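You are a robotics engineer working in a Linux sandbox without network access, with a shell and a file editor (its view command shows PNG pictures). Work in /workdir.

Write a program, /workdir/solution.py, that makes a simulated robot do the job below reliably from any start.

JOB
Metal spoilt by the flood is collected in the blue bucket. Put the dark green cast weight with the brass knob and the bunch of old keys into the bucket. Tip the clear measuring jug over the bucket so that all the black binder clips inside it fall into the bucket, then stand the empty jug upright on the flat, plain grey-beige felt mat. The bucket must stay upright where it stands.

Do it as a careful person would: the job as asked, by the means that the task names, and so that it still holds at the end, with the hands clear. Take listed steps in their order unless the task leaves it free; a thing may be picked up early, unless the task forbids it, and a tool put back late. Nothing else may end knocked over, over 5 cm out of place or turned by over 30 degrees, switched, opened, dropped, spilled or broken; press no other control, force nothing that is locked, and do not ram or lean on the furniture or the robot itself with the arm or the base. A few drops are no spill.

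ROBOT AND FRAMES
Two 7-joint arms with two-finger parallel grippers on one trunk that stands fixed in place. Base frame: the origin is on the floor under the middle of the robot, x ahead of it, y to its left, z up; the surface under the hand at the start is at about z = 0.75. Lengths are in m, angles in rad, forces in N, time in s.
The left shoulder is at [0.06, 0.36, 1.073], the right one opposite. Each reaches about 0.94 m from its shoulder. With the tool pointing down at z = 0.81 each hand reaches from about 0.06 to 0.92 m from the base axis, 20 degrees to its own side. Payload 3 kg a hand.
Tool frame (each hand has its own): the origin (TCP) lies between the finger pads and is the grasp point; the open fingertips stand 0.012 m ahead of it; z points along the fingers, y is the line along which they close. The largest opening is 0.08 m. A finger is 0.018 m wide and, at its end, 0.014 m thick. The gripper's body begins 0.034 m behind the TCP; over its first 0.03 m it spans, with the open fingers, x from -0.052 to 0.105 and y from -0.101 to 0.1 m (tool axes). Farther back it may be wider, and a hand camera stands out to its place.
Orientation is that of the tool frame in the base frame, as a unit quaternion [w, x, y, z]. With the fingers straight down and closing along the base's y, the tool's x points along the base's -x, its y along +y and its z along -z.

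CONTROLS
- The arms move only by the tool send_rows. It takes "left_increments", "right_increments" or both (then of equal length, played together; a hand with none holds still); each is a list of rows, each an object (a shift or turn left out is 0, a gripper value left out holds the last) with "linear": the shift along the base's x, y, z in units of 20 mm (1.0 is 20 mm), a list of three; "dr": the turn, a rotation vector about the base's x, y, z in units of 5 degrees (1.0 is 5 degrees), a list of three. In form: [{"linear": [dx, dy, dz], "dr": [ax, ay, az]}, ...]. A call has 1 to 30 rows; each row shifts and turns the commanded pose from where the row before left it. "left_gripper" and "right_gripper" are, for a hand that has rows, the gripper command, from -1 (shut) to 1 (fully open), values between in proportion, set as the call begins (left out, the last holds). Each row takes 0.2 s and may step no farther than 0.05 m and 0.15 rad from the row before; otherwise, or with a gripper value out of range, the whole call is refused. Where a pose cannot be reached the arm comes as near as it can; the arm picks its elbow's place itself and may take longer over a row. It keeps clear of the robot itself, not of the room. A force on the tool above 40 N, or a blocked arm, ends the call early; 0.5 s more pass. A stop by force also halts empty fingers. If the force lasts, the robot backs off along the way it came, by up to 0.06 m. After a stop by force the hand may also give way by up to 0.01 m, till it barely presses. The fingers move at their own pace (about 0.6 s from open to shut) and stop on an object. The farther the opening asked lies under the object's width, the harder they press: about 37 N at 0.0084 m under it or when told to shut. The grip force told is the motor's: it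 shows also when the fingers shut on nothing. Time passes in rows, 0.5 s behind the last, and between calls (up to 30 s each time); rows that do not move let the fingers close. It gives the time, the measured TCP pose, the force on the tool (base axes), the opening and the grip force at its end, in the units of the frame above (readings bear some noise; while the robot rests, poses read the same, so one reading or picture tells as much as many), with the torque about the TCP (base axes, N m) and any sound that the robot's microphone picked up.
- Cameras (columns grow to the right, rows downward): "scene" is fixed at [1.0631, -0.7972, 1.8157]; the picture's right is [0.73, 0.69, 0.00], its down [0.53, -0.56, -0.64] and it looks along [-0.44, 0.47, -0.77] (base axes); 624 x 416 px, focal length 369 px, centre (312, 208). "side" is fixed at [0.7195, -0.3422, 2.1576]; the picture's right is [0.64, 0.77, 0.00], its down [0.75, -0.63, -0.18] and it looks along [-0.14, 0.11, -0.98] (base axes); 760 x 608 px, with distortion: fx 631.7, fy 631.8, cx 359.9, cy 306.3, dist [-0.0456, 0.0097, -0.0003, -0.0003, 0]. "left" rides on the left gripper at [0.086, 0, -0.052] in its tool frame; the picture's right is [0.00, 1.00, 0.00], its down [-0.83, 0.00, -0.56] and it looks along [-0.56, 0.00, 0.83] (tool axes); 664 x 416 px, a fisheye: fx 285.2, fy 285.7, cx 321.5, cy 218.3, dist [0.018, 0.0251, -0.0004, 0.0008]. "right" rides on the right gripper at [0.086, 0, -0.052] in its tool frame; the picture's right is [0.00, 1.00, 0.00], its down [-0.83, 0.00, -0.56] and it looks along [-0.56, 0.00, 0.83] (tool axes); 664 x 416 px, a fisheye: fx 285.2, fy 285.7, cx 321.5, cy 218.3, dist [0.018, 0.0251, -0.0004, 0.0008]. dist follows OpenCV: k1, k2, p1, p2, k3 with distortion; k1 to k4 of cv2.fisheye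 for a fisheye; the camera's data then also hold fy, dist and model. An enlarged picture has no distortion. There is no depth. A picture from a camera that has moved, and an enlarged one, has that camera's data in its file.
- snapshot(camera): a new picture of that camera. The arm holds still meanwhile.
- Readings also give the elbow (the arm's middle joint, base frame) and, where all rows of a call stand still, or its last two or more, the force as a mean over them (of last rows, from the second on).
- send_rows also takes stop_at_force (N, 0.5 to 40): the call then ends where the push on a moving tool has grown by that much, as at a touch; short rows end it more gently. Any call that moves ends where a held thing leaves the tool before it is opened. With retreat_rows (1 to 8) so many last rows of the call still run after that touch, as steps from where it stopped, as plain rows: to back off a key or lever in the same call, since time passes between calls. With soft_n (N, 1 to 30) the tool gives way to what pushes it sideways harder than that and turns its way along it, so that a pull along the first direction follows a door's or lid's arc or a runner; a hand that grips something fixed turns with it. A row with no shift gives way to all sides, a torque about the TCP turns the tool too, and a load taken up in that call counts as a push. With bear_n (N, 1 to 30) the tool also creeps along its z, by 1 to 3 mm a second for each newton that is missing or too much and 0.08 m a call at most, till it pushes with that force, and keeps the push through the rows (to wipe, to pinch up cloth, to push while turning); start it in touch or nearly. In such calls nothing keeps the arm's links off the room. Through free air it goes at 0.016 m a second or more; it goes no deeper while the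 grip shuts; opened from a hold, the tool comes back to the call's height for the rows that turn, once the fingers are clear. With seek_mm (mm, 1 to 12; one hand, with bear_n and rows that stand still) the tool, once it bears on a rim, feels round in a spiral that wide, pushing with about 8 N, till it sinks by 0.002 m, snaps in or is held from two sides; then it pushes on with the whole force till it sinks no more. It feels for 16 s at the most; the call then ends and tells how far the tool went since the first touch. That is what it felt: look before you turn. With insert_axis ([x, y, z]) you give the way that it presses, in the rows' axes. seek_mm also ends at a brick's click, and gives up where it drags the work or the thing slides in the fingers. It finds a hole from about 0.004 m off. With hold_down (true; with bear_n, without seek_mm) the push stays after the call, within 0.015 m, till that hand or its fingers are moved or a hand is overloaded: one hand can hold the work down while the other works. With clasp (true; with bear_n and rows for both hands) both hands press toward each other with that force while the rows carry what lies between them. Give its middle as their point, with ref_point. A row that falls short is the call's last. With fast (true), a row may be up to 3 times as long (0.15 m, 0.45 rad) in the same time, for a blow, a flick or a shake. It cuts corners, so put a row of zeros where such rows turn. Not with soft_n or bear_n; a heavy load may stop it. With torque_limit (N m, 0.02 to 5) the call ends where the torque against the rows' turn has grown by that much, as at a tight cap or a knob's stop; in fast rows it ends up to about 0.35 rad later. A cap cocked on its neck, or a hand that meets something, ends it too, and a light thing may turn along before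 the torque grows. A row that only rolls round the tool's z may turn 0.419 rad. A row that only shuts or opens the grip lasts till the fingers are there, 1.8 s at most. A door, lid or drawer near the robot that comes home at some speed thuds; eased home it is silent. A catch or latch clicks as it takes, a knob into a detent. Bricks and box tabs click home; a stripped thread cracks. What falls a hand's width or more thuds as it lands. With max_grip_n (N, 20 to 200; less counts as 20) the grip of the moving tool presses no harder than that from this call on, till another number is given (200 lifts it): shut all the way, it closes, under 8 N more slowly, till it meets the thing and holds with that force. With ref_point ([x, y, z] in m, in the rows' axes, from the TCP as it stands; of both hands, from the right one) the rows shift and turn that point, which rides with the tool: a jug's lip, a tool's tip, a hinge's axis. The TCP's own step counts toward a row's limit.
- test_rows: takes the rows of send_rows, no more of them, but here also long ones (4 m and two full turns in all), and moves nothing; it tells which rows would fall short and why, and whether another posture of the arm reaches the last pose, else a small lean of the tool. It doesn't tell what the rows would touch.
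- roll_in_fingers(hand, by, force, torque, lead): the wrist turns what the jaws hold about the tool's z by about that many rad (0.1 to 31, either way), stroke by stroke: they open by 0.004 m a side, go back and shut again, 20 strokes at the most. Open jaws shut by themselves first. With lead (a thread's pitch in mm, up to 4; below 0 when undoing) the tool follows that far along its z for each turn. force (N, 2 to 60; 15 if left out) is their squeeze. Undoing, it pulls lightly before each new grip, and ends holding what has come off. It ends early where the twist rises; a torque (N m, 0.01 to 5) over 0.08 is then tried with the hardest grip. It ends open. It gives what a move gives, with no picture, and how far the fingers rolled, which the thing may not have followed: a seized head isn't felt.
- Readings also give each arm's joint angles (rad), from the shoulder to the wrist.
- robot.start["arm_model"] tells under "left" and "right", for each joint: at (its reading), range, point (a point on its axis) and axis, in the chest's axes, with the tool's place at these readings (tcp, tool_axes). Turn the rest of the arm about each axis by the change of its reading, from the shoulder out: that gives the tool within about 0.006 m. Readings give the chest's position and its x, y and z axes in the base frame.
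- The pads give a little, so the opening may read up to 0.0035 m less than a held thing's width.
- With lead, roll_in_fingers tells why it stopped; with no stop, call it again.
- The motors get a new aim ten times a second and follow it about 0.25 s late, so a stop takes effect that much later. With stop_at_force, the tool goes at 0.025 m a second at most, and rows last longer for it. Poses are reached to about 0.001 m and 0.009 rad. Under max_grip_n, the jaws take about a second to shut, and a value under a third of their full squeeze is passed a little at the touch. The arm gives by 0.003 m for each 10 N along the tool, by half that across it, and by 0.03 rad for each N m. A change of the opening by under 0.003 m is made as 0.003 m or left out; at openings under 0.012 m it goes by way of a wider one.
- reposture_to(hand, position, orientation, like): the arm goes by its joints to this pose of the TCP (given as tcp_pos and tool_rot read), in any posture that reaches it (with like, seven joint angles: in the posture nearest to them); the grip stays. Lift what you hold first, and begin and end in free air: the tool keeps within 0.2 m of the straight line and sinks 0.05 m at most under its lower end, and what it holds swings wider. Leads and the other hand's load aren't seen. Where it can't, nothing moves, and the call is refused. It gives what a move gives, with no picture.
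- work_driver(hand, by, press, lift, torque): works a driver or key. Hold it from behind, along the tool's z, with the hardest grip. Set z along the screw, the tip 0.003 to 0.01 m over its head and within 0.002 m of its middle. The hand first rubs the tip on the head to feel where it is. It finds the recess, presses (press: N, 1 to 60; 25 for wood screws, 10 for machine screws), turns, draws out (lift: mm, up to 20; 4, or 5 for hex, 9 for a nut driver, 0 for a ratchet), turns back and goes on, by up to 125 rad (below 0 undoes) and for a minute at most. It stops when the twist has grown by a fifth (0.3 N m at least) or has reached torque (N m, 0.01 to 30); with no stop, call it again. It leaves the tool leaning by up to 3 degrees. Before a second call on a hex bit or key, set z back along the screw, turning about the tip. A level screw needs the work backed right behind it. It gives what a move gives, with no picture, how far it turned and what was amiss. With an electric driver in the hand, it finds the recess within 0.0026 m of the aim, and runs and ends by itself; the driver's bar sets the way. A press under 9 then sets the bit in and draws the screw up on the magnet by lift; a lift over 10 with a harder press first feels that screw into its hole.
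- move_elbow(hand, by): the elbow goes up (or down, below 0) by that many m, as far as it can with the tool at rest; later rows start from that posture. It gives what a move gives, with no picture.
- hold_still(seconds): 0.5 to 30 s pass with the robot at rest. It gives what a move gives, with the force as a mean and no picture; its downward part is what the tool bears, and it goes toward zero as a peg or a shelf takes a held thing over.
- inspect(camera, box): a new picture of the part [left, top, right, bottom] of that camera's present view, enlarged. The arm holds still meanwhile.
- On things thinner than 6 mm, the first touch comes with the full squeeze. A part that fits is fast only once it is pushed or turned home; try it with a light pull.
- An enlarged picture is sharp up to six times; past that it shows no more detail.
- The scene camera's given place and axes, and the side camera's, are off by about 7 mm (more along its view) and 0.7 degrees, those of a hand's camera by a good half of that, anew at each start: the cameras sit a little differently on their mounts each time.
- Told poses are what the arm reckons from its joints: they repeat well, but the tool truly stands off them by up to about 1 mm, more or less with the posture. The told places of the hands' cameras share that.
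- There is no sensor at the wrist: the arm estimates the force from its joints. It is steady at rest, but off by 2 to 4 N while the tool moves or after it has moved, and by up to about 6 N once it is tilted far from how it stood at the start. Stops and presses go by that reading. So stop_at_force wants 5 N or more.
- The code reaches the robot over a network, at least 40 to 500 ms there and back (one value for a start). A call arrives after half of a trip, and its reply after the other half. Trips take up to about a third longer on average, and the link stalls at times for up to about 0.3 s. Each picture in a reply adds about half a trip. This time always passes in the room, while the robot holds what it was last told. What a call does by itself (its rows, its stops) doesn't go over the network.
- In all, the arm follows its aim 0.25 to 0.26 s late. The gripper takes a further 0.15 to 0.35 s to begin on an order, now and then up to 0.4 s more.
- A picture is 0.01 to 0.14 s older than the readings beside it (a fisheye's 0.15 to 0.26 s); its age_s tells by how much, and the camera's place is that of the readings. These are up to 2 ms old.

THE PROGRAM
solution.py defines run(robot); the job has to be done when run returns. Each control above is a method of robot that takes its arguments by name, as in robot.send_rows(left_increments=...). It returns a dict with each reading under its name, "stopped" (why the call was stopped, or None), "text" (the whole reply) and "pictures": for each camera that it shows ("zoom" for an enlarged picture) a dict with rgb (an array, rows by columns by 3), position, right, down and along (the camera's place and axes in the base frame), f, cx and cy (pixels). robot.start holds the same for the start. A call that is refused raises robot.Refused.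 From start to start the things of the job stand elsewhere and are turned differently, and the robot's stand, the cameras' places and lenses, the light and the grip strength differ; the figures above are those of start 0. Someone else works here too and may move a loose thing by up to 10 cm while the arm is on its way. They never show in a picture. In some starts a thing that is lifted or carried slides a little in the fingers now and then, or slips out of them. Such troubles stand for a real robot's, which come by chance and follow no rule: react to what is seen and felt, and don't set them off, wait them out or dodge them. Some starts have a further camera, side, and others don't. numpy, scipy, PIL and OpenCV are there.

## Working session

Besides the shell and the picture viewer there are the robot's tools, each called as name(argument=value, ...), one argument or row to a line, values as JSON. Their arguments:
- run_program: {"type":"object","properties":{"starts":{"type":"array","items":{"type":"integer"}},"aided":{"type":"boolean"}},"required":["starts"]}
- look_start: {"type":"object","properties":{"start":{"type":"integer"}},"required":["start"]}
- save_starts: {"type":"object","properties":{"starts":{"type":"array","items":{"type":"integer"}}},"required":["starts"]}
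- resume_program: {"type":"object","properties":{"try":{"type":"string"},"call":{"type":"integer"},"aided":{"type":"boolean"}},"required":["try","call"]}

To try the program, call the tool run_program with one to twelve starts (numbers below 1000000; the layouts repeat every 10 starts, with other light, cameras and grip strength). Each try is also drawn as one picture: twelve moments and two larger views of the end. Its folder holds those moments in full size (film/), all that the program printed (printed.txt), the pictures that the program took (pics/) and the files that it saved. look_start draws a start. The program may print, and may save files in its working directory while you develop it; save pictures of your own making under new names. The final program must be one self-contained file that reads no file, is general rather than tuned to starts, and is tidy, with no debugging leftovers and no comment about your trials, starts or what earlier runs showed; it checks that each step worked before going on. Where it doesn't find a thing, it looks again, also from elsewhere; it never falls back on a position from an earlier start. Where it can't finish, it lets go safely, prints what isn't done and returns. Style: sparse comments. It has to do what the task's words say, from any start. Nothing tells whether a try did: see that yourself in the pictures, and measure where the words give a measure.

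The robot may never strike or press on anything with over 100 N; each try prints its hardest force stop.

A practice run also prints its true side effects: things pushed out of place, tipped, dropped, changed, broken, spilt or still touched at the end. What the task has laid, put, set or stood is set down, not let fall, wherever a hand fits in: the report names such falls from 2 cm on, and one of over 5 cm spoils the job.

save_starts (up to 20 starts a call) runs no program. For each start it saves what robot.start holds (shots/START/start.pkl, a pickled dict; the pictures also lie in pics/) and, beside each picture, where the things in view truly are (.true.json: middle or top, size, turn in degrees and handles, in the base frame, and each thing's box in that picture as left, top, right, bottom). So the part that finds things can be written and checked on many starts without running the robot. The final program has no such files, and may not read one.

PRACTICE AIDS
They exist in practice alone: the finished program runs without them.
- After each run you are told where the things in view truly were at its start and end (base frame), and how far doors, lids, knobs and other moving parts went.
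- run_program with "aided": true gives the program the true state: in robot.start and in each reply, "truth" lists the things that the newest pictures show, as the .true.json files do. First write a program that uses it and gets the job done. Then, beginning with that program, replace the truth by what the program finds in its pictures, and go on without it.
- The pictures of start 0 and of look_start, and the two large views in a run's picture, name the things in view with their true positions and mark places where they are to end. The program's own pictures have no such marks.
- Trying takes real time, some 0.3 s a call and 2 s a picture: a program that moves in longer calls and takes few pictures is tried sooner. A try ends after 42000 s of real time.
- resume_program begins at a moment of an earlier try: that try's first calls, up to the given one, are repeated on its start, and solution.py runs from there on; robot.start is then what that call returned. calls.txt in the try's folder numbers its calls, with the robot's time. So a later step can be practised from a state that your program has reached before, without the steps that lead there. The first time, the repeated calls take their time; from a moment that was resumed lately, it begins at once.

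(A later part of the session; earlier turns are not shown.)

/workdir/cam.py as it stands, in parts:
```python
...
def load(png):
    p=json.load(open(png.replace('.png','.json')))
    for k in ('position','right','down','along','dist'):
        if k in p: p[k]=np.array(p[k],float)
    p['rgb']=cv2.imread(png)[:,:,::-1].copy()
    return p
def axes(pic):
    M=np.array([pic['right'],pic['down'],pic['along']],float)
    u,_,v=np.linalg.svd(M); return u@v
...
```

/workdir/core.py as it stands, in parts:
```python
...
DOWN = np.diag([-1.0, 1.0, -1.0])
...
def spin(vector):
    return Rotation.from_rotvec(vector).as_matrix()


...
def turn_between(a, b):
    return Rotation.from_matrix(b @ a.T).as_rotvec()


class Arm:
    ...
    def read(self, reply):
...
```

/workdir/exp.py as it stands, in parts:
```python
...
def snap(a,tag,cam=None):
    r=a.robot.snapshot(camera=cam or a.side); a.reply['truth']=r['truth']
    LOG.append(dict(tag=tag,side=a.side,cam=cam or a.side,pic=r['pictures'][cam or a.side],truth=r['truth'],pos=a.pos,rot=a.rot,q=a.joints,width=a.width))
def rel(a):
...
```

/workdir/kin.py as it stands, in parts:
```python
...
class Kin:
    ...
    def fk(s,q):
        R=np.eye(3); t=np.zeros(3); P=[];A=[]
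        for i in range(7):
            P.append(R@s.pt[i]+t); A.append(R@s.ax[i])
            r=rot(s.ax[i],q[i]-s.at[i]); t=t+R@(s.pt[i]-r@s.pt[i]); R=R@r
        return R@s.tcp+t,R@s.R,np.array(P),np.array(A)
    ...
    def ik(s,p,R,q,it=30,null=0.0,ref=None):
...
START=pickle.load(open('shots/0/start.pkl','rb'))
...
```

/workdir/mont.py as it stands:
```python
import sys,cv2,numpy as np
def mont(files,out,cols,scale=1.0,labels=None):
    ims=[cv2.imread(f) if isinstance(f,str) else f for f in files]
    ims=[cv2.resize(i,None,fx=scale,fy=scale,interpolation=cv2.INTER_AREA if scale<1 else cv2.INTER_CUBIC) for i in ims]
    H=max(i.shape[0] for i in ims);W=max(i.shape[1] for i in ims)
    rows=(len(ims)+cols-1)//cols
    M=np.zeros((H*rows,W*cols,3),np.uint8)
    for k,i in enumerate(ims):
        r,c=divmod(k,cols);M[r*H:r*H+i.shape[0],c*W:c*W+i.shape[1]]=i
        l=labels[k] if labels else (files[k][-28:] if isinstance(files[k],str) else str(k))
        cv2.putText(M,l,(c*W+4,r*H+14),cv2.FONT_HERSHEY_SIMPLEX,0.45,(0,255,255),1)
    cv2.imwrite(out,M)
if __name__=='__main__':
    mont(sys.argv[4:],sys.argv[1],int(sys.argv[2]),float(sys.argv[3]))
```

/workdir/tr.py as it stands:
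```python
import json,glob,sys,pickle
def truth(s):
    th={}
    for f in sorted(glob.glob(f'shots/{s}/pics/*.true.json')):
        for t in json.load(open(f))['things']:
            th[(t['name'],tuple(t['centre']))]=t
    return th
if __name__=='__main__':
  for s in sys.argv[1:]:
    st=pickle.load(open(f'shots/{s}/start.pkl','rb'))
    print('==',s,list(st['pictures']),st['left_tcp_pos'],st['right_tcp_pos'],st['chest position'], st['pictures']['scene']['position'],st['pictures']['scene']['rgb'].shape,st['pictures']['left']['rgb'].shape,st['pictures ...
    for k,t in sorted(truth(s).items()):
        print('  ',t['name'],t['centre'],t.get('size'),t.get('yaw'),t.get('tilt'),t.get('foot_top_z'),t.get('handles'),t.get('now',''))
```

View /workdir/v/a.png

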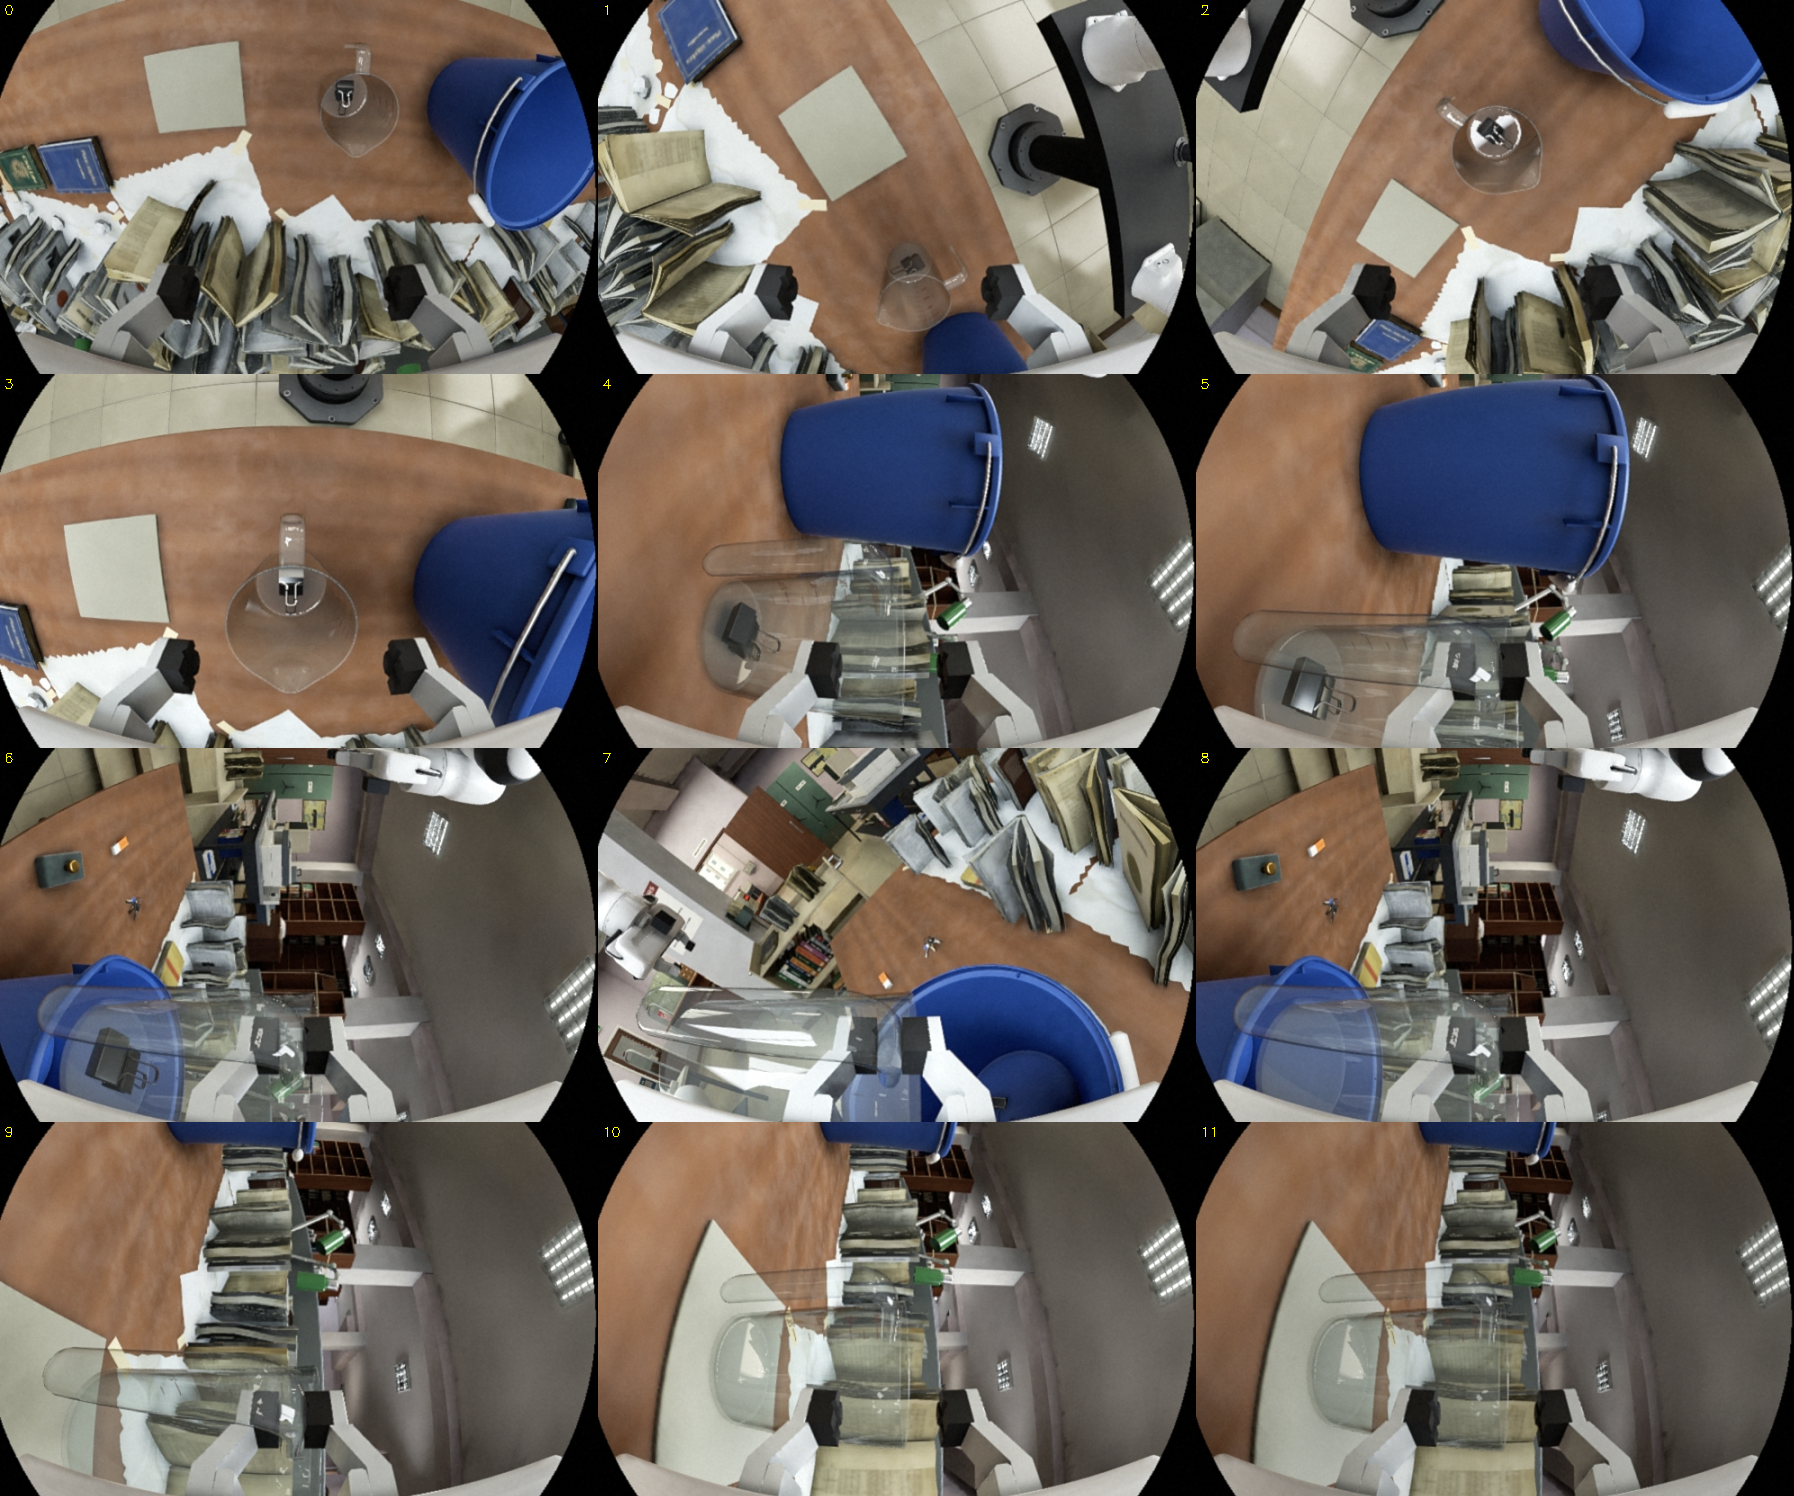

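```bash
cd /workdir
cat > vis.py <<'E'


class View:
    def __init__(self, picture, tool=np.eye(3), mount=np.zeros(6)):
        self.rgb = np.asarray(picture['rgb'])
        self.focal = np.array([picture['f'], picture.get('fy', picture['f'])])
        self.centre = np.array([picture['cx'], picture['cy']])
        self.bend = picture['dist'] if picture.get('model') == 'fisheye' else None
        left, _, right = np.linalg.svd([picture['right'], picture['down'], picture['along']])
        self.told, self.tool = (np.array(picture['position']), left @ right), tool
        self.remount(mount)

    def remount(self, mount):
        self.eye = self.told[0] + self.tool @ mount[:3]
        self.axes = self.told[1] @ spin(self.tool @ mount[3:]).T

    def stretch(self, angle):
        return 1 + np.polyval([*self.bend[::-1], 0], angle ** 2)

    def pixels(self, points):
        local = (np.asarray(points) - self.eye) @ self.axes.T
        if self.bend is None:
            return local[..., :2] / np.maximum(local[..., 2:], 1e-6) * self.focal + self.centre
        off = np.linalg.norm(local[..., :2], axis=-1, keepdims=True) + 1e-12
        angle = np.arctan2(off, local[..., 2:])
        return local[..., :2] / off * angle * self.stretch(angle) * self.focal + self.centre

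    def local_rays(self, pixels):
        flat = (np.asarray(pixels) - self.centre) / self.focal
        angle = off = np.linalg.norm(flat, axis=-1, keepdims=True) + 1e-12
        for _ in range(12):
            angle = np.arctan(off) if self.bend is None else off / self.stretch(angle)
        return np.concatenate([flat / off * np.sin(angle), np.cos(angle)], axis=-1)
E
cat > t.py <<'E'
exec(open('core.py').read()+open('vis.py').read())
import pickle,itertools,time,sys
from scipy.optimize import least_squares
from kin import Kin
def calibrate(views):
    sift=cv2.SIFT_create(contrastThreshold=.02); F=[]
    for v in views:
        k,d=sift.detectAndCompute(cv2.cvtColor(v.rgb,cv2.COLOR_RGB2GRAY),None)
        F.append((v.local_rays([p.pt for p in k]),d))
    pairs=[]
    for i,j in itertools.combinations(range(len(views)),2):
        m=[(a.queryIdx,a.trainIdx) for a,b in cv2.BFMatcher().knnMatch(F[i][1],F[j][1],k=2) if a.distance<.7*b.distance]
        m=np.array(m); pairs.append((views[i],F[i][0][m[:,0]],views[j],F[j][0][m[:,1]]))
    def res(x):
        for v in views: v.remount(x)
        out=[x[:3]/.004,x[3:]/.006]
        for a,ra,b,rb in pairs:
            da,db=ra@a.axes,rb@b.axes; base=b.eye-a.eye
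            na,nb=np.cross(base,da),np.cross(base,db)
            out.append(np.sum(na*db,1)/np.sqrt(np.sum(na**2+nb**2,1))/.0015)
        return np.concatenate(out)
    r=least_squares(res,np.zeros(6),loss='cauchy',x_scale=.004)
    e=res(r.x)[6:]; return r.x,len(e),np.mean(abs(e)<2),np.median(abs(e)),np.median(abs(res(0*r.x)[6:]))
for s in (3,10,11,12):
    L=pickle.load(open(f'runs/013_start{s}/log.pkl','rb')); st=pickle.load(open(f'shots/{s}/start.pkl','rb'))
    V=[View(l['pic'],l['rot']) for l in L[:4]]+[View(st['pictures']['right'],DOWN)]
    for idx in ([0,1,2,3,4],[1,2,4],[0,1,2],[0,2,3],[0,1,3]):
        t=time.time(); x,n,g,m,m0=calibrate([V[i] for i in idx]); print(s,idx,(x*1000).round(1),n,'%.2f %.2f %.2f %.1fs'%(g,m,m0,time.time()-t))
    k=Kin(st,'right')
    for null in (0,.3):
        q=np.array(st['right_joint angles']); out=[]
        for l in L[:11]:
            p0,R0,_,_=k.fk(q); rv=turn_between(R0,l['rot'])
            for f in np.linspace(.1,1,10): qq,e=k.ik(p0+f*(l['pos']-p0),spin(f*rv)@R0,q if f<.15 else qq,it=10,null=null)
            out.append(int(1000*np.linalg.norm(k.fk(qq)[2][3]-k.fk(l['q'])[2][3]))); q=l['q']
        print('  elbow err mm',null,out)
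    print([ (l['q'][2].round(2),l['q'][4].round(2)) for l in L[:11]].__repr__().replace('np.float64',''))
E
python3 t.py
```

```text
3 [0, 1, 2, 3, 4] [-5.2  3.   1.4  1.6  2.4  1.8] 583 0.73 0.81 1.71 0.4s
3 [1, 2, 4] [-3.1  1.7 -0.4  0.5 -0.2 -1. ] 135 0.65 0.93 2.05 0.2s
3 [0, 1, 2] [-5.3  3.  -0.5  0.8  0.7  4.4] 219 0.71 0.69 2.59 0.2s
3 [0, 2, 3] [-5.   4.4  1.   3.7  2.3  5.9] 175 0.69 0.85 1.54 0.2s
3 [0, 1, 3] [-3.6  1.  -0.1 -1.1  2.5 -3.2] 154 0.72 0.62 2.71 0.2s
  elbow err mm 0 [0, 0, 0, 0, 25, 0, 0, 1, 4, 1, 0]
  elbow err mm 0.3 [0, 0, 0, 0, 25, 0, 0, 2, 3, 1, 0]
[((0.07), (-0.02)), ((0.1), (-0.28)), ((0.01), (0.16)), ((0.12), (0.06)), ((0.25), (1.68)), ((0.3), (1.76)), ((0.61), (2.07)), ((0.48), (1.38)), ((0.62), (2.06)), ((0.07), (1.7)), ((-0.01), (1.58))]
10 [0, 1, 2, 3, 4] [-1.   1.2 -8.1 -5.6  0.7  0.3] 1102 0.60 1.10 2.55 0.5s
10 [1, 2, 4] [ -1.1   2.5 -10.8  -2.4   1.9  -2.4] 280 0.52 1.87 4.57 0.2s
10 [0, 1, 2] [ -7.1   3.5 -22.3 -10.6   2.8  16.5] 375 0.64 0.81 2.92 0.2s
10 [0, 2, 3] [ -1.1   4.1 -10.3  -4.    1.    9.4] 317 0.55 1.16 2.84 0.2s
10 [0, 1, 3] [-7.6 -0.1 -7.8 -3.5  7.1  0.8] 300 0.55 1.18 3.09 0.2s
  elbow err mm 0 [0, 0, 0, 0, 14, 0, 2, 0, 4, 13, 2]
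  elbow err mm 0.3 [0, 0, 0, 0, 14, 0, 2, 0, 4, 12, 2]
[((-0.04), (0.0)), ((-0.07), (-0.32)), ((-0.02), (0.14)), ((0.04), (0.03)), ((-0.04), (1.41)), ((0.02), (1.51)), ((0.47), (2.2)), ((0.31), (1.87)), ((0.47), (2.21)), ((-0.46), (1.34)), ((-0.45), (1.27))]
11 [0, 1, 2, 3, 4] [-1.9 -0.8 -2.4  6.3 -1.7 -0.7] 971 0.59 1.16 2.52 0.5s
11 [1, 2, 4] [-6.  -0.3  3.   5.1 -0.2  4. ] 223 0.49 2.30 4.69 0.3s
11 [0, 1, 2] [-2.1  0.1 -1.8  5.6 -0.9  2.8] 313 0.64 0.83 2.30 0.3s
11 [0, 2, 3] [-2.9  0.4 -1.7  7.  -1.4 -0.6] 302 0.57 1.17 2.96 0.2s
11 [0, 1, 3] [-1.5  0.8 -2.2  7.1 -2.   2.6] 293 0.51 1.71 2.49 0.2s
  elbow err mm 0 [0, 0, 0, 0, 22, 0, 0, 3, 0, 3, 4]
  elbow err mm 0.3 [0, 0, 0, 0, 22, 0, 0, 3, 0, 3, 4]
[((0.04), (-0.01)), ((0.06), (-0.29)), ((-0.01), (0.16)), ((0.1), (0.05)), ((0.18), (1.61)), ((0.24), (1.69)), ((0.59), (2.13)), ((0.57), (1.54)), ((0.57), (2.12)), ((-0.05), (1.65)), ((-0.08), (1.52))]
12 [0, 1, 2, 3, 4] [ -3.8  -2.   -4.8   0.4 -13.4  -2.2] 787 0.62 1.11 4.16 0.5s
12 [1, 2, 4] [ -5.7  -2.1   1.4  -0.6 -11.5  -1. ] 202 0.57 1.16 6.31 0.3s
12 [0, 1, 2] [ -3.3   0.6   3.8  -0.8 -12.1   6.1] 242 0.64 0.79 4.56 0.3s
12 [0, 2, 3] [ -3.9  -3.1  -5.   -0.6 -14.6  -6.1] 212 0.60 1.00 4.72 0.2s
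12 [0, 1, 3] [-5.1 -0.3 -2.   1.4 -8.3 -1.4] 209 0.57 1.11 4.61 0.2s
  elbow err mm 0 [0, 0, 0, 0, 18, 1, 12, 0, 2, 37, 0]
  elbow err mm 0.3 [0, 0, 0, 0, 18, 0, 13, 0, 1, 34, 0]
[((-0.04), (-0.01)), ((-0.14), (-0.33)), ((0.08), (0.18)), ((0.08), (0.11)), ((-0.33), (1.6)), ((-0.24), (1.76)), ((0.27), (2.18)), ((0.12), (1.89)), ((0.26), (2.19)), ((-0.97), (1.36)), ((-0.85), (1.33))]
```

```bash
cd /workdir
python3 - <<'E'
from kin import *
np.set_printoptions(precision=3,suppress=True)
for h in ('left','right'):
    k=Kin(START,h); x,R,P,A=k.fk(k.at); print(h,x); print(np.c_[P-x,A])
print(START['arm_model']['left'].keys(), START['chest axes'])
import pickle
from tr import truth
print({t['foot_top_z'][0] for s in range(20) for t in truth(s).values() if t['name'] in('bucket','bench weight','pressing felt')})
print({(t['name'],tuple(t['size'])) for s in range(20) for t in truth(s).values() if 'size' in t})
print([sum(t['name']=='binder clip' for t in truth(s).values()) for s in range(20)])
E
```

```text
left [0.561 0.172 1.314]
[[-0.501  0.188 -0.241  0.     0.    -1.   ]
 [-0.501  0.188 -0.241  0.274  0.962  0.   ]
 [-0.507  0.19   0.075  0.018 -0.005 -1.   ]
 [-0.429  0.161  0.077  0.35   0.937  0.002]
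 [-0.082  0.031  0.207 -0.929  0.347 -0.126]
 [-0.082  0.031  0.207  0.35   0.937 -0.001]
 [ 0.     0.     0.1    0.     0.001  1.   ]]
right [ 0.536 -0.321  1.332]
[[-0.476 -0.039 -0.259  0.     0.     1.   ]
 [-0.476 -0.039 -0.259 -0.028  1.     0.   ]
 [-0.534 -0.041  0.051 -0.186 -0.005  0.983]
 [-0.453 -0.035  0.066 -0.074  0.997 -0.009]
 [-0.088 -0.007  0.207  0.985  0.074  0.154]
 [-0.088 -0.007  0.207 -0.075  0.997  0.   ]
 [ 0.     0.     0.1    0.     0.    -1.   ]]
dict_keys(['at', 'range', 'point', 'axis', 'slides', 'tcp', 'tool_axes']) [[1.0, -0.0002, 0.0], [0.0002, 1.0, 0.0], [0.0, 0.0, 1.0]]
{0.75}
{('binder clip', (0.032, 0.053, 0.017)), ('pressing felt', (0.2, 0.17, 0.005)), ('bucket', (0.28, 0.276, 0.265)), ('bunch of keys', (0.07, 0.064, 0.007)), ('measuring jug', (0.173, 0.12, 0.145)), ('bench weight', (0.1, 0.055, 0.054))}
[2, 2, 2, 2, 2, 2, 2, 2, 2, 2, 2, 2, 2, 2, 2, 2, 2, 2, 2, 2]
```

```bash
cd /workdir; cat > core.py <<'E'
import itertools

import cv2
import numpy as np
from scipy.optimize import least_squares, minimize
from scipy.spatial.transform import Rotation

TABLE = 0.75
RIM = 1.015
DOWN = np.diag([-1.0, 1.0, -1.0])
UP = np.array([0.0, 0.0, 1.0])
norm = np.linalg.norm

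# Spheres (x, y, z, radius) round the gripper's body, in the tool frame.
HAND = np.array(
    [(x, y, z, 0.004) for x, z in ((-0.02, -0.039), (0.02, -0.039), (-0.026, -0.075), (0.026, -0.075))
     for y in np.linspace(-0.099, 0.099, 7)]
    + [(x, y, z, 0.004) for x, z in ((-0.049, -0.05), (-0.049, -0.083), (0.08, -0.04), (0.102, -0.052), (0.095, -0.075))
       for y in (-0.014, 0.014)]
    + [(0, 0, -0.135, 0.06), (0, 0, -0.2, 0.052), (0, 0, -0.24, 0.052)])


def spin(vector):
    return Rotation.from_rotvec(vector).as_matrix()


def about(axis, degrees):
    return spin(np.radians(degrees) * np.eye(3)['xyz'.index(axis)])


def turn_between(a, b):
    return Rotation.from_matrix(b @ a.T).as_rotvec()


def at(xy, z):
    return np.array([xy[0], xy[1], z])


def steps(start, poses, step, turn):
    """Evenly spaced poses from start through the given ones."""
    for (p0, r0), (p1, r1) in zip([start, *poses], poses):
        twist = turn_between(r0, r1)
        count = int(max(norm(p1 - p0) / step, norm(twist) / turn)) + 1
        for part in np.arange(1, count + 1) / count:
            yield p0 + part * (p1 - p0), spin(part * twist) @ r0


class Arm:
    def __init__(self, robot, side):
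        self.robot, self.side, self.mount = robot, side, np.zeros(6)
        model, start = robot.start['arm_model'][side], robot.start
        chest, origin = np.array(start['chest axes']), np.array(start['chest position'])
        self.zero, self.limits = np.array(model['at']), np.array(model['range']).T
        self.pivots, self.tip = model['point'] @ chest + origin, model['tcp'] @ chest + origin
        self.hinges, self.tool = model['axis'] @ chest, (model['tool_axes'] @ chest).T
        self.read(start)

    def read(self, reply):
        w, x, y, z = reply[self.side + '_tool_rot']
        self.rot = Rotation.from_quat([x, y, z, w]).as_matrix()
        self.pos = np.array(reply[self.side + '_tcp_pos'])
        self.joints = np.array(reply[self.side + '_joint angles'])
        self.width = reply[self.side + '_gripper_width']
        self.stopped = reply.get('stopped')
        self.reply = reply

    def move(self, *poses, step=0.04, turn=0.12, opening=None, **options):
        """Goes through the poses; tells whether it arrived."""
        path = [(self.pos, self.rot), *steps((self.pos, self.rot), poses, step, turn)]
        rows = [{'linear': ((p1 - p0) / 0.02).tolist(), 'dr': (np.degrees(turn_between(r0, r1)) / 5).tolist()}
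                for (p0, r0), (p1, r1) in zip(path, path[1:])] or [{}]
        if opening is not None:
            options[self.side + '_gripper'] = opening / 0.04 - 1
        for first in range(0, len(rows), 30):
            self.read(self.robot.send_rows(**{self.side + '_increments': rows[first:first + 30]}, **options))
            pos, rot = path[min(first + 30, len(path) - 1)]
            if self.stopped or norm(self.pos - pos) > 0.012 or norm(turn_between(self.rot, rot)) > 0.05:
                return False
        return True

    def chain(self, joints):
        rot, shift, points, axes = np.eye(3), np.zeros(3), [], []
        for point, axis, step in zip(self.pivots, self.hinges, spin(self.hinges * (joints - self.zero)[:, None])):
            points.append(rot @ point + shift)
            axes.append(rot @ axis)
            shift, rot = shift + rot @ (point - step @ point), rot @ step
        return rot @ self.tip + shift, rot @ self.tool, np.array(points), np.array(axes)

    def sweep(self, poses):
        """Spheres that the wrist and forearm pass through on the way; None if it is out of reach."""
        joints, spheres = self.joints, []
        for pos, rot in steps((self.pos, self.rot), poses, 0.03, 0.12):
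            for _ in range(12):
                tip, tool, points, axes = self.chain(joints)
                error = np.r_[pos - tip, 0.3 * turn_between(tool, rot)]
                if norm(error) < 0.001:
                    break
                lever = np.r_[np.cross(axes, tip - points).T, 0.3 * axes.T]
                joints = joints + lever.T @ np.linalg.solve(lever @ lever.T + 2e-4 * np.eye(6), error)
                joints = np.clip(joints, self.limits[0] + 0.04, self.limits[1] - 0.04)
            else:
                return None
            inward = axes[5] * (1 if self.side == 'right' else -1)
            back = axes[4] * np.sign(axes[4] @ (points[3] - points[5]))
            spheres += [(*points[5] + a * inward + b * back, r) for a, b, r in (
                (0, 0, 0.055), (0.045, 0, 0.06), (0.085, 0, 0.058), (0.085, 0.07, 0.042),
                (0.075, 0.14, 0.042), (0.02, 0.22, 0.068), (0, 0.3, 0.065))]
        return np.array(spheres)


class Bench:
    """What the arms have to keep clear of: the top, the bucket and the books along the back."""

    def __init__(self, bucket, back):
        self.bucket, self.back = bucket, back

    def gap(self, spheres, inside=False):
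        x, z = spheres[:, 0], spheres[:, 2]
        off = norm(spheres[:, :2] - self.bucket, axis=1)
        beyond = off - np.interp(z, (TABLE, RIM), (0.100, 0.127) if inside else (0.103, 0.131))
        wall = np.hypot(beyond if inside else np.maximum(beyond, 0), np.maximum(z - RIM, 0))
        handle = np.hypot(off - 0.141, z - RIM + 0.019) - 0.019
        books = np.hypot(np.maximum(self.back - x, 0), np.maximum(z - 1.0, 0))
        return (np.min([wall, handle, books, z - TABLE + 0.004], axis=0) - spheres[:, 3]).min()

    def hand_gap(self, poses, inside=False):
        return self.gap(np.vstack([np.c_[pos + HAND[:, :3] @ rot.T, HAND[:, 3]] for pos, rot in poses]), inside)

    def allows(self, arm, poses, margin=0.012, inside=False):
        if self.hand_gap(poses[-1:], inside) < margin:
            return False
        if self.hand_gap(steps(poses[0], poses, 0.02, 0.1), inside) < margin:
            return False
        spheres = arm.sweep(poses)
        return spheres is not None and self.gap(spheres, inside) > margin
E
cat > exp.py <<'E'
import pickle,time
LOG=[]
def tk(a,name):
    l=[t for t in a.reply['truth'] if t['name']==name]
    return l[0] if l else None
def snap(a,tag,target=None,half=.09):
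    r=a.robot.snapshot(camera=a.side); pic=r['pictures'][a.side]
    if target is not None:
        v=View(pic); c=v.pixels(target); h=half*v.focal[0]/norm(target-v.eye); H,W=v.rgb.shape[:2]
        box=np.clip([c[0]-h,c[1]-h,c[0]+h,c[1]+h],0,[W,H,W,H]).astype(int).tolist()
        LOG.append(dict(tag=tag+'_plain',pic=pic,truth=r['truth'],pos=a.pos,rot=a.rot,q=a.joints,width=a.width))
        try: r=a.robot.inspect(camera=a.side,box=box); pic=r['pictures']['zoom']
        except a.robot.Refused as e: print(e); return
    a.reply['truth']=r['truth']
    LOG.append(dict(tag=tag,pic=pic,truth=r['truth'],pos=a.pos,rot=a.rot,q=a.joints,width=a.width))
def plan(arm,bench,point,yaws,keys=False):
    out=at(point[:2]-bench.bucket,0); out/=norm(out)
    c=[(cost+abs(lean)*2+abs(yaw)*.15,yaw,lean) for yaw,cost in yaws for lean in (0,12,-12,24,-24,36,-36,48,-48,60,-60)]
    for margin in (.022,.008):
        for _,yaw,lean in sorted(c):
            rot=about('z',yaw)@about('y',lean)@DOWN; p=point.copy()
            if keys: p[2]=TABLE+.0008+.012*np.cos(np.radians(lean))+.009*abs(np.sin(np.radians(lean)))
            near=p-.07*rot[:,2]
            for extra in (0,.06):
                via=near+out*(extra+max(0,.235-norm(near[:2]-bench.bucket)))
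                path=[(at(via,1.1),rot),(via,rot),(near,rot),(p,rot)]
                if bench.allows(arm,path,margin): return path,(yaw,lean,margin)
    return None,None
def run(robot):
    try: go(robot)
    finally: pickle.dump(LOG,open('log.pkl','wb'))
def go(robot):
    L,A=Arm(robot,'left'),Arm(robot,'right')
    B=np.array(tk(L,'bucket')['centre'][:2]); bench=Bench(B,.9)
    for yaw in (0,60,-65):
        R=about('z',yaw)@DOWN; ok=L.move((at(B,1.22)+.02*R[:,0],R)); snap(L,'bucket')
    L.move((np.array([.6,.45,1.2]),DOWN)); snap(L,'survey')
    for name,offs in (('bunch of keys',(.2,.17,.155)),('bench weight',(.19,.17,.155,.14,.13,.12))):
      for off in offs+(0,):
        t=tk(L,name); b=tk(L,'bucket'); bench.bucket=B=np.array(b['centre'][:2]); c=np.array(t['centre'])
        print(name[:5],'r %.3f'%norm(c[:2]-B),'z',c[2],'tilt',t['tilt'],'| bucket',b['centre'][:2],b['tilt'],end=' ')
        if norm(c[:2]-B)<.1 or b['tilt']>10: print(); break
        out=at(c[:2]-B,0); out/=norm(out)
        L.move((at(c+.03*out*[1,3,0]+[.03,0,0],1.1),DOWN)); snap(L,name,c); t=tk(L,name); c=np.array(t['centre'])
        t0=time.time(); keys=name[1]=='u'
        if keys: path,how=plan(L,bench,c,[((t['yaw']+d+180)%360-180,k) for d,k in ((0,0),(180,0),(12,20),(-12,20),(192,20),(168,20),(90,60),(-90,60))],True)
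        elif t['tilt']<5: path,how=plan(L,bench,at(c,.7965),[(y,0) for y in range(-165,100,15)])
        else: path,how=plan(L,bench,c,[((t['yaw']+d+180)%360-180,0) for d in (0,180)])
        print(how,'%.1fs'%(time.time()-t0),end=' ')
        if path is None: print(); break
        ok=L.move(*path[:3],opening=.08 if keys or t['tilt']>5 else .06); snap(L,name+' near')
        ok&=L.move(path[3],step=.015,stop_at_force=8); L.move(opening=0); print(ok,'w%.4f'%L.width,end=' ')
        ok=L.move(*path[2::-1]); out=at(L.pos[:2]-B,0); out/=norm(out)
        ok=ok and L.move((at(B,1.092)+off*out,DOWN))
        if ok and off==0:
            z=next(z for z in np.arange(.86,1.1,.01) if bench.allows(L,[(L.pos,DOWN),(at(B,z),DOWN)],.01,True))
            ok=L.move((at(B,z),DOWN),step=.03); print('z',z,[x for x in L.reply['text'].split('\n') if 'lean' in x],end='')
        print('drop@',off if ok else 'SLIP r%.3f z%.3f'%(norm(L.pos[:2]-B),L.pos[2]))
        L.move(opening=.05); L.move((at(L.pos,1.15),L.rot)); L.move((at(B,1.22)+.1*out,DOWN)); snap(L,'after')
    L.move((at(B,1.22)+[-.02,0,0],DOWN)); snap(L,'end',at(B,.78),.13)
E
cat core.py vis.py exp.py > solution.py; python3 -c "import solution"
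```

```text
(no output)
```

run_program(
  starts=[20,4,5,7],
  aided=true,
)

```text
start 20: the program ran to its end; ended at 237 s after 129 calls; force stops 0; side effects: weight main is still touched; picture: runs/014_start20/film.png
truly, at the start (base frame, m): bench weight middle [0.62, 0.373, 0.777], turned 7.0 degrees; bucket middle [0.608, 0.004, 0.882], turned -14.0 degrees; bunch of keys middle [0.722, 0.453, 0.753], turned -178.0 degrees; measuring jug middle [0.635, -0.292, 0.822], turned 180.0 degrees; binder clip middle [0.667, -0.292, 0.762], turned -90.0 degrees; binder clip middle [0.643, -0.292, 0.778], turned -90.0 degrees; pressing felt middle [0.544, -0.621, 0.752], turned 52.0 degrees; bucket handle middle [0.576, -0.125, 0.988], turned to 93.0 degrees (shut 93.0, open -93.0)
truly, at the end (base frame, m): bench weight middle [0.581, -0.022, 1.212], turned 180.0 degrees; bucket middle [0.601, -0.022, 0.882], turned -12.0 degrees; bunch of keys middle [0.606, -0.012, 0.757], turned -178.0 degrees; measuring jug middle [0.635, -0.292, 0.822], turned 180.0 degrees; binder clip middle [0.667, -0.292, 0.762], turned -90.0 degrees; binder clip middle [0.643, -0.292, 0.778], turned -90.0 degrees; pressing felt middle [0.544, -0.621, 0.752], turned 52.0 degrees; bucket handle middle [0.573, -0.152, 0.988], turned to 93.0 degrees (shut 93.0, open -93.0)
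truly, parts that move: bucket handle turns from 93 (shut) to -93 (open) degrees: 93 at the start, 93 to 93 on the way, 93 at the end
bunch r 0.463 z 0.753 tilt 0 | bucket [0.608, 0.004] 0 (2.0, 0, 0.022) 0.0s True w0.0360 drop@ 0.2
bunch r 0.213 z 0.753 tilt 0 | bucket [0.608, 0.004] 0 (94.0, 36, 0.008) 0.2s True w0.0688 drop@ 0.17
bunch r 0.101 z 1.21 tilt 36 | bucket [0.608, 0.004] 0 the box must be [left, top, right, bottom]
(90.0, 48, 0.008) 0.4s True w0.0245 drop@ 0.155
bunch r 0.347 z 0.753 tilt 180 | bucket [0.608, 0.004] 0 (-92.0, 0, 0.022) 0.0s True w0.0493 z 0.88 []drop@ 0
bench r 0.369 z 0.777 tilt 0 | bucket [0.608, 0.004] 0 (0, 0, 0.022) 0.0s True w0.0234 drop@ 0.19
bench r 0.190 z 0.777 tilt 0 | bucket [0.608, 0.004] 0 (45, 48, 0.022) 0.4s True w0.0234 drop@ 0.17
bench r 0.255 z 0.777 tilt 0 | bucket [0.607, -0.001] 0 (-90, -36, 0.022) 0.3s True w0.0238 drop@ 0.155
bench r 0.233 z 0.777 tilt 0 | bucket [0.6, -0.014] 0 (-45, -36, 0.022) 0.5s True w0.0238 drop@ 0.14
bench r 0.414 z 0.778 tilt 148 | bucket [0.601, -0.022] 0 (89.0, 0, 0.022) 0.0s False w0.0551 drop@ 0.13
bench r 0.099 z 1.213 tilt 148 | bucket [0.601, -0.022] 0

start 4: the program ran to its end; ended at 122 s after 78 calls; force stops 0; side effects: none; picture: runs/014_start4/film.png
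truly, at the start (base frame, m): bench weight middle [0.436, 0.235, 0.777], turned -42.0 degrees; bucket middle [0.657, 0.15, 0.882], turned 90.0 degrees; bunch of keys middle [0.767, 0.505, 0.753], turned -140.0 degrees; measuring jug middle [0.622, -0.18, 0.822], turned -180.0 degrees; binder clip middle [0.654, -0.18, 0.762], turned -90.0 degrees; binder clip middle [0.631, -0.18, 0.778], turned -90.0 degrees; pressing felt middle [0.547, -0.482, 0.752], turned 67.0 degrees
truly, at the end (base frame, m): bench weight middle [0.684, 0.066, 0.781], turned 170.0 degrees; bucket middle [0.649, 0.106, 0.882], turned 109.0 degrees; bunch of keys middle [0.767, 0.505, 0.753], turned -140.0 degrees; measuring jug middle [0.622, -0.18, 0.822], turned -180.0 degrees; binder clip middle [0.654, -0.18, 0.762], turned -90.0 degrees; binder clip middle [0.631, -0.18, 0.778], turned -90.0 degrees; pressing felt middle [0.547, -0.482, 0.752], turned 67.0 degrees; bucket handle middle [0.774, 0.149, 0.988], turned to 93.0 degrees (shut 93.0, open -93.0)
truly, parts that move: bucket handle turns from 93 (shut) to -93 (open) degrees: 93 at the start, 93 to 93 on the way, 93 at the end
bunch r 0.372 z 0.753 tilt 0 | bucket [0.657, 0.15] 0 None 0.6s 
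bench r 0.237 z 0.777 tilt 0 | bucket [0.657, 0.15] 0 (0, -12, 0.022) 0.0s True w0.0232 drop@ 0.19
bench r 0.199 z 0.777 tilt 0 | bucket [0.658, 0.15] 0 (0, -24, 0.022) 0.0s True w0.0236 drop@ SLIP r0.229 z0.861
bench r 0.207 z 0.777 tilt 0 | bucket [0.658, 0.15] 0 (0, -12, 0.022) 0.0s True w0.0000 drop@ 0.155
bench r 0.174 z 0.777 tilt 0 | bucket [0.658, 0.15] 0 (0, -24, 0.022) 0.0s True w0.0236 drop@ 0.14
bench r 0.201 z 0.777 tilt 90 | bucket [0.658, 0.15] 0 (-82.0, 36, 0.008) 0.0s False w0.0540 drop@ 0.13
bench r 0.053 z 0.781 tilt 90 | bucket [0.649, 0.106] 0

start 5: the program ran to its end; ended at 106 s after 53 calls; force stops 0; side effects: weight main is still touched; picture: runs/014_start5/film.png
truly, at the start (base frame, m): bench weight middle [0.722, 0.198, 0.777], turned -89.0 degrees; bucket middle [0.668, -0.078, 0.882], turned -32.0 degrees; bunch of keys middle [0.829, 0.281, 0.753], turned 160.0 degrees; measuring jug middle [0.685, -0.348, 0.822], turned -180.0 degrees; binder clip middle [0.717, -0.348, 0.762], turned -90.0 degrees; binder clip middle [0.694, -0.348, 0.778], turned -90.0 degrees; pressing felt middle [0.72, -0.541, 0.752], turned 12.0 degrees; bucket handle middle [0.598, -0.191, 0.988], turned to 93.0 degrees (shut 93.0, open -93.0)
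truly, at the end (base frame, m): bench weight middle [0.642, -0.056, 1.213], turned 0.0 degrees; bucket middle [0.668, -0.078, 0.882], turned -32.0 degrees; bunch of keys middle [0.83, 0.283, 0.753], turned 134.0 degrees; measuring jug middle [0.685, -0.348, 0.822], turned -180.0 degrees; binder clip middle [0.717, -0.348, 0.762], turned -90.0 degrees; binder clip middle [0.694, -0.348, 0.778], turned -90.0 degrees; pressing felt middle [0.72, -0.541, 0.752], turned 12.0 degrees; bucket handle middle [0.598, -0.191, 0.988], turned to 93.0 degrees (shut 93.0, open -93.0)
truly, parts that move: bucket handle turns from 93 (shut) to -93 (open) degrees: 93 at the start, 93 to 93 on the way, 93 at the end
bunch r 0.393 z 0.753 tilt 0 | bucket [0.668, -0.078] 0 (-20.0, -12, 0.022) 0.0s True w0.0000 drop@ 0.2
bunch r 0.396 z 0.753 tilt 0 | bucket [0.668, -0.078] 0 None 0.1s 
bench r 0.281 z 0.777 tilt 0 | bucket [0.668, -0.078] 0 (-135, 0, 0.022) 0.2s True w0.0232 drop@ 0.19
bench r 0.282 z 0.778 tilt 148 | bucket [0.668, -0.078] 0 (-43.0, 0, 0.022) 0.0s False w0.0549 drop@ 0.17
bench r 0.100 z 1.213 tilt 148 | bucket [0.668, -0.078] 0

start 7: the program ran to its end; ended at 272 s after 157 calls; force stops 0; side effects: keys is still touched; picture: runs/014_start7/film.png
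truly, at the start (base frame, m): bench weight middle [0.582, 0.324, 0.777], turned 74.0 degrees; bucket middle [0.632, 0.029, 0.882], turned 1.0 degrees; bunch of keys middle [0.822, 0.45, 0.753], turned -137.0 degrees; measuring jug middle [0.645, -0.23, 0.822], turned -180.0 degrees; binder clip middle [0.677, -0.23, 0.762], turned -90.0 degrees; binder clip middle [0.654, -0.23, 0.778], turned -90.0 degrees; pressing felt middle [0.595, -0.629, 0.752], turned 106.0 degrees; bucket handle middle [0.635, -0.104, 0.988], turned to 93.0 degrees (shut 93.0, open -93.0)
truly, at the end (base frame, m): bench weight middle [0.582, 0.324, 0.777], turned 74.0 degrees; bucket middle [0.632, 0.029, 0.882], turned 1.0 degrees; bunch of keys middle [0.617, 0.031, 1.21], turned -89.0 degrees; measuring jug middle [0.645, -0.23, 0.822], turned -180.0 degrees; binder clip middle [0.677, -0.23, 0.762], turned -90.0 degrees; binder clip middle [0.654, -0.23, 0.778], turned -90.0 degrees; pressing felt middle [0.595, -0.629, 0.752], turned 106.0 degrees; bucket handle middle [0.635, -0.104, 0.988], turned to 93.0 degrees (shut 93.0, open -93.0)
truly, parts that move: bucket handle turns from 93 (shut) to -93 (open) degrees: 93 at the start, 93 to 93 on the way, 93 at the end
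bunch r 0.462 z 0.753 tilt 0 | bucket [0.632, 0.029] 0 (-149.0, 36, 0.022) 0.0s True w0.0422 drop@ 0.2
bunch r 0.218 z 0.753 tilt 0 | bucket [0.632, 0.029] 0 (114.0, 48, 0.008) 0.3s True w0.0688 drop@ 0.17
bunch r 0.104 z 1.212 tilt 48 | bucket [0.632, 0.029] 0 the box must be [left, top, right, bottom]
(90.0, 48, 0.008) 0.4s True w0.0000 drop@ 0.155
bunch r 0.306 z 0.753 tilt 180 | bucket [0.632, 0.029] 0 (-177.0, 36, 0.008) 0.1s True w0.0688 z 0.88 []drop@ 0
bench r 0.299 z 0.777 tilt 0 | bucket [0.632, 0.029] 0 (0, 0, 0.022) 0.0s False w0.0688 drop@ 0.19
bench r 0.299 z 0.777 tilt 0 | bucket [0.632, 0.029] 0 (0, 0, 0.022) 0.0s False w0.0688 drop@ 0.17
bench r 0.299 z 0.777 tilt 0 | bucket [0.632, 0.029] 0 (0, 0, 0.022) 0.0s False w0.0688 drop@ 0.155
bench r 0.299 z 0.777 tilt 0 | bucket [0.632, 0.029] 0 (0, 0, 0.022) 0.0s False w0.0688 drop@ 0.14
bench r 0.299 z 0.777 tilt 0 | bucket [0.632, 0.029] 0 (0, 0, 0.022) 0.0s False w0.0688 drop@ 0.13
bench r 0.299 z 0.777 tilt 0 | bucket [0.632, 0.029] 0 (0, 0, 0.022) 0.0s False w0.0688 drop@ 0.12
bench r 0.299 z 0.777 tilt 0 | bucket [0.632, 0.029] 0 (0, 0, 0.022) 0.0s False w0.0688 z 0.88 []drop@ 0
```

```bash
cd /workdir
python3 - <<'E'
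import pickle
from mont import mont
for s in (20,4,5,7):
    L=pickle.load(open(f'runs/014_start{s}/log.pkl','rb')); print(s,[(i,l['tag'][:5]+l['tag'][-5:]) for i,l in enumerate(L)][:24], L[5]['pic']['rgb'].shape)
L=pickle.load(open('runs/014_start5/log.pkl','rb'))
import cv2
mont([cv2.resize(l['pic']['rgb'][:,:,::-1].copy(),None,fx=416/l['pic']['rgb'].shape[0],fy=416/l['pic']['rgb'].shape[0]) for l in [L[i] for i in (0,1,2,3,4,5,6,11,12,15,16,17)]],'v/a.png',3,0.85)
E
```

```text
20 [(0, 'buckeucket'), (1, 'buckeucket'), (2, 'buckeucket'), (3, 'surveurvey'), (4, 'bunchplain'), (5, 'bunch keys'), (6, 'bunch near'), (7, 'afterafter'), (8, 'bunchplain'), (9, 'bunch keys'), (10, 'bunch near'), (11, 'afterafter'), (12, 'bunchplain'), (13, 'bunch near'), (14, 'afterafter'), (15, 'bunchplain'), (16, 'bunch keys'), (17, 'bunch near'), (18, 'afterafter'), (19, 'benchplain'), (20, 'bencheight'), (21, 'bench near'), (22, 'afterafter'), (23, 'benchplain')] (664, 664, 3)
4 [(0, 'buckeucket'), (1, 'buckeucket'), (2, 'buckeucket'), (3, 'surveurvey'), (4, 'bunchplain'), (5, 'bunch keys'), (6, 'benchplain'), (7, 'bencheight'), (8, 'bench near'), (9, 'afterafter'), (10, 'benchplain'), (11, 'bencheight'), (12, 'bench near'), (13, 'afterafter'), (14, 'benchplain'), (15, 'bencheight'), (16, 'bench near'), (17, 'afterafter'), (18, 'benchplain'), (19, 'bencheight'), (20, 'bench near'), (21, 'afterafter'), (22, 'benchplain'), (23, 'bencheight')] (664, 664, 3)
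5 [(0, 'buckeucket'), (1, 'buckeucket'), (2, 'buckeucket'), (3, 'surveurvey'), (4, 'bunchplain'), (5, 'bunch keys'), (6, 'bunch near'), (7, 'afterafter'), (8, 'bunchplain'), (9, 'bunch keys'), (10, 'benchplain'), (11, 'bencheight'), (12, 'bench near'), (13, 'afterafter'), (14, 'benchplain'), (15, 'bencheight'), (16, 'bench near'), (17, 'afterafter'), (18, 'end_pplain'), (19, 'endend')] (664, 664, 3)
7 [(0, 'buckeucket'), (1, 'buckeucket'), (2, 'buckeucket'), (3, 'surveurvey'), (4, 'bunchplain'), (5, 'bunch keys'), (6, 'bunch near'), (7, 'afterafter'), (8, 'bunchplain'), (9, 'bunch keys'), (10, 'bunch near'), (11, 'afterafter'), (12, 'bunchplain'), (13, 'bunch near'), (14, 'afterafter'), (15, 'bunchplain'), (16, 'bunch keys'), (17, 'bunch near'), (18, 'afterafter'), (19, 'benchplain'), (20, 'bencheight'), (21, 'bench near'), (22, 'afterafter'), (23, 'benchplain')] (664, 664, 3)
```

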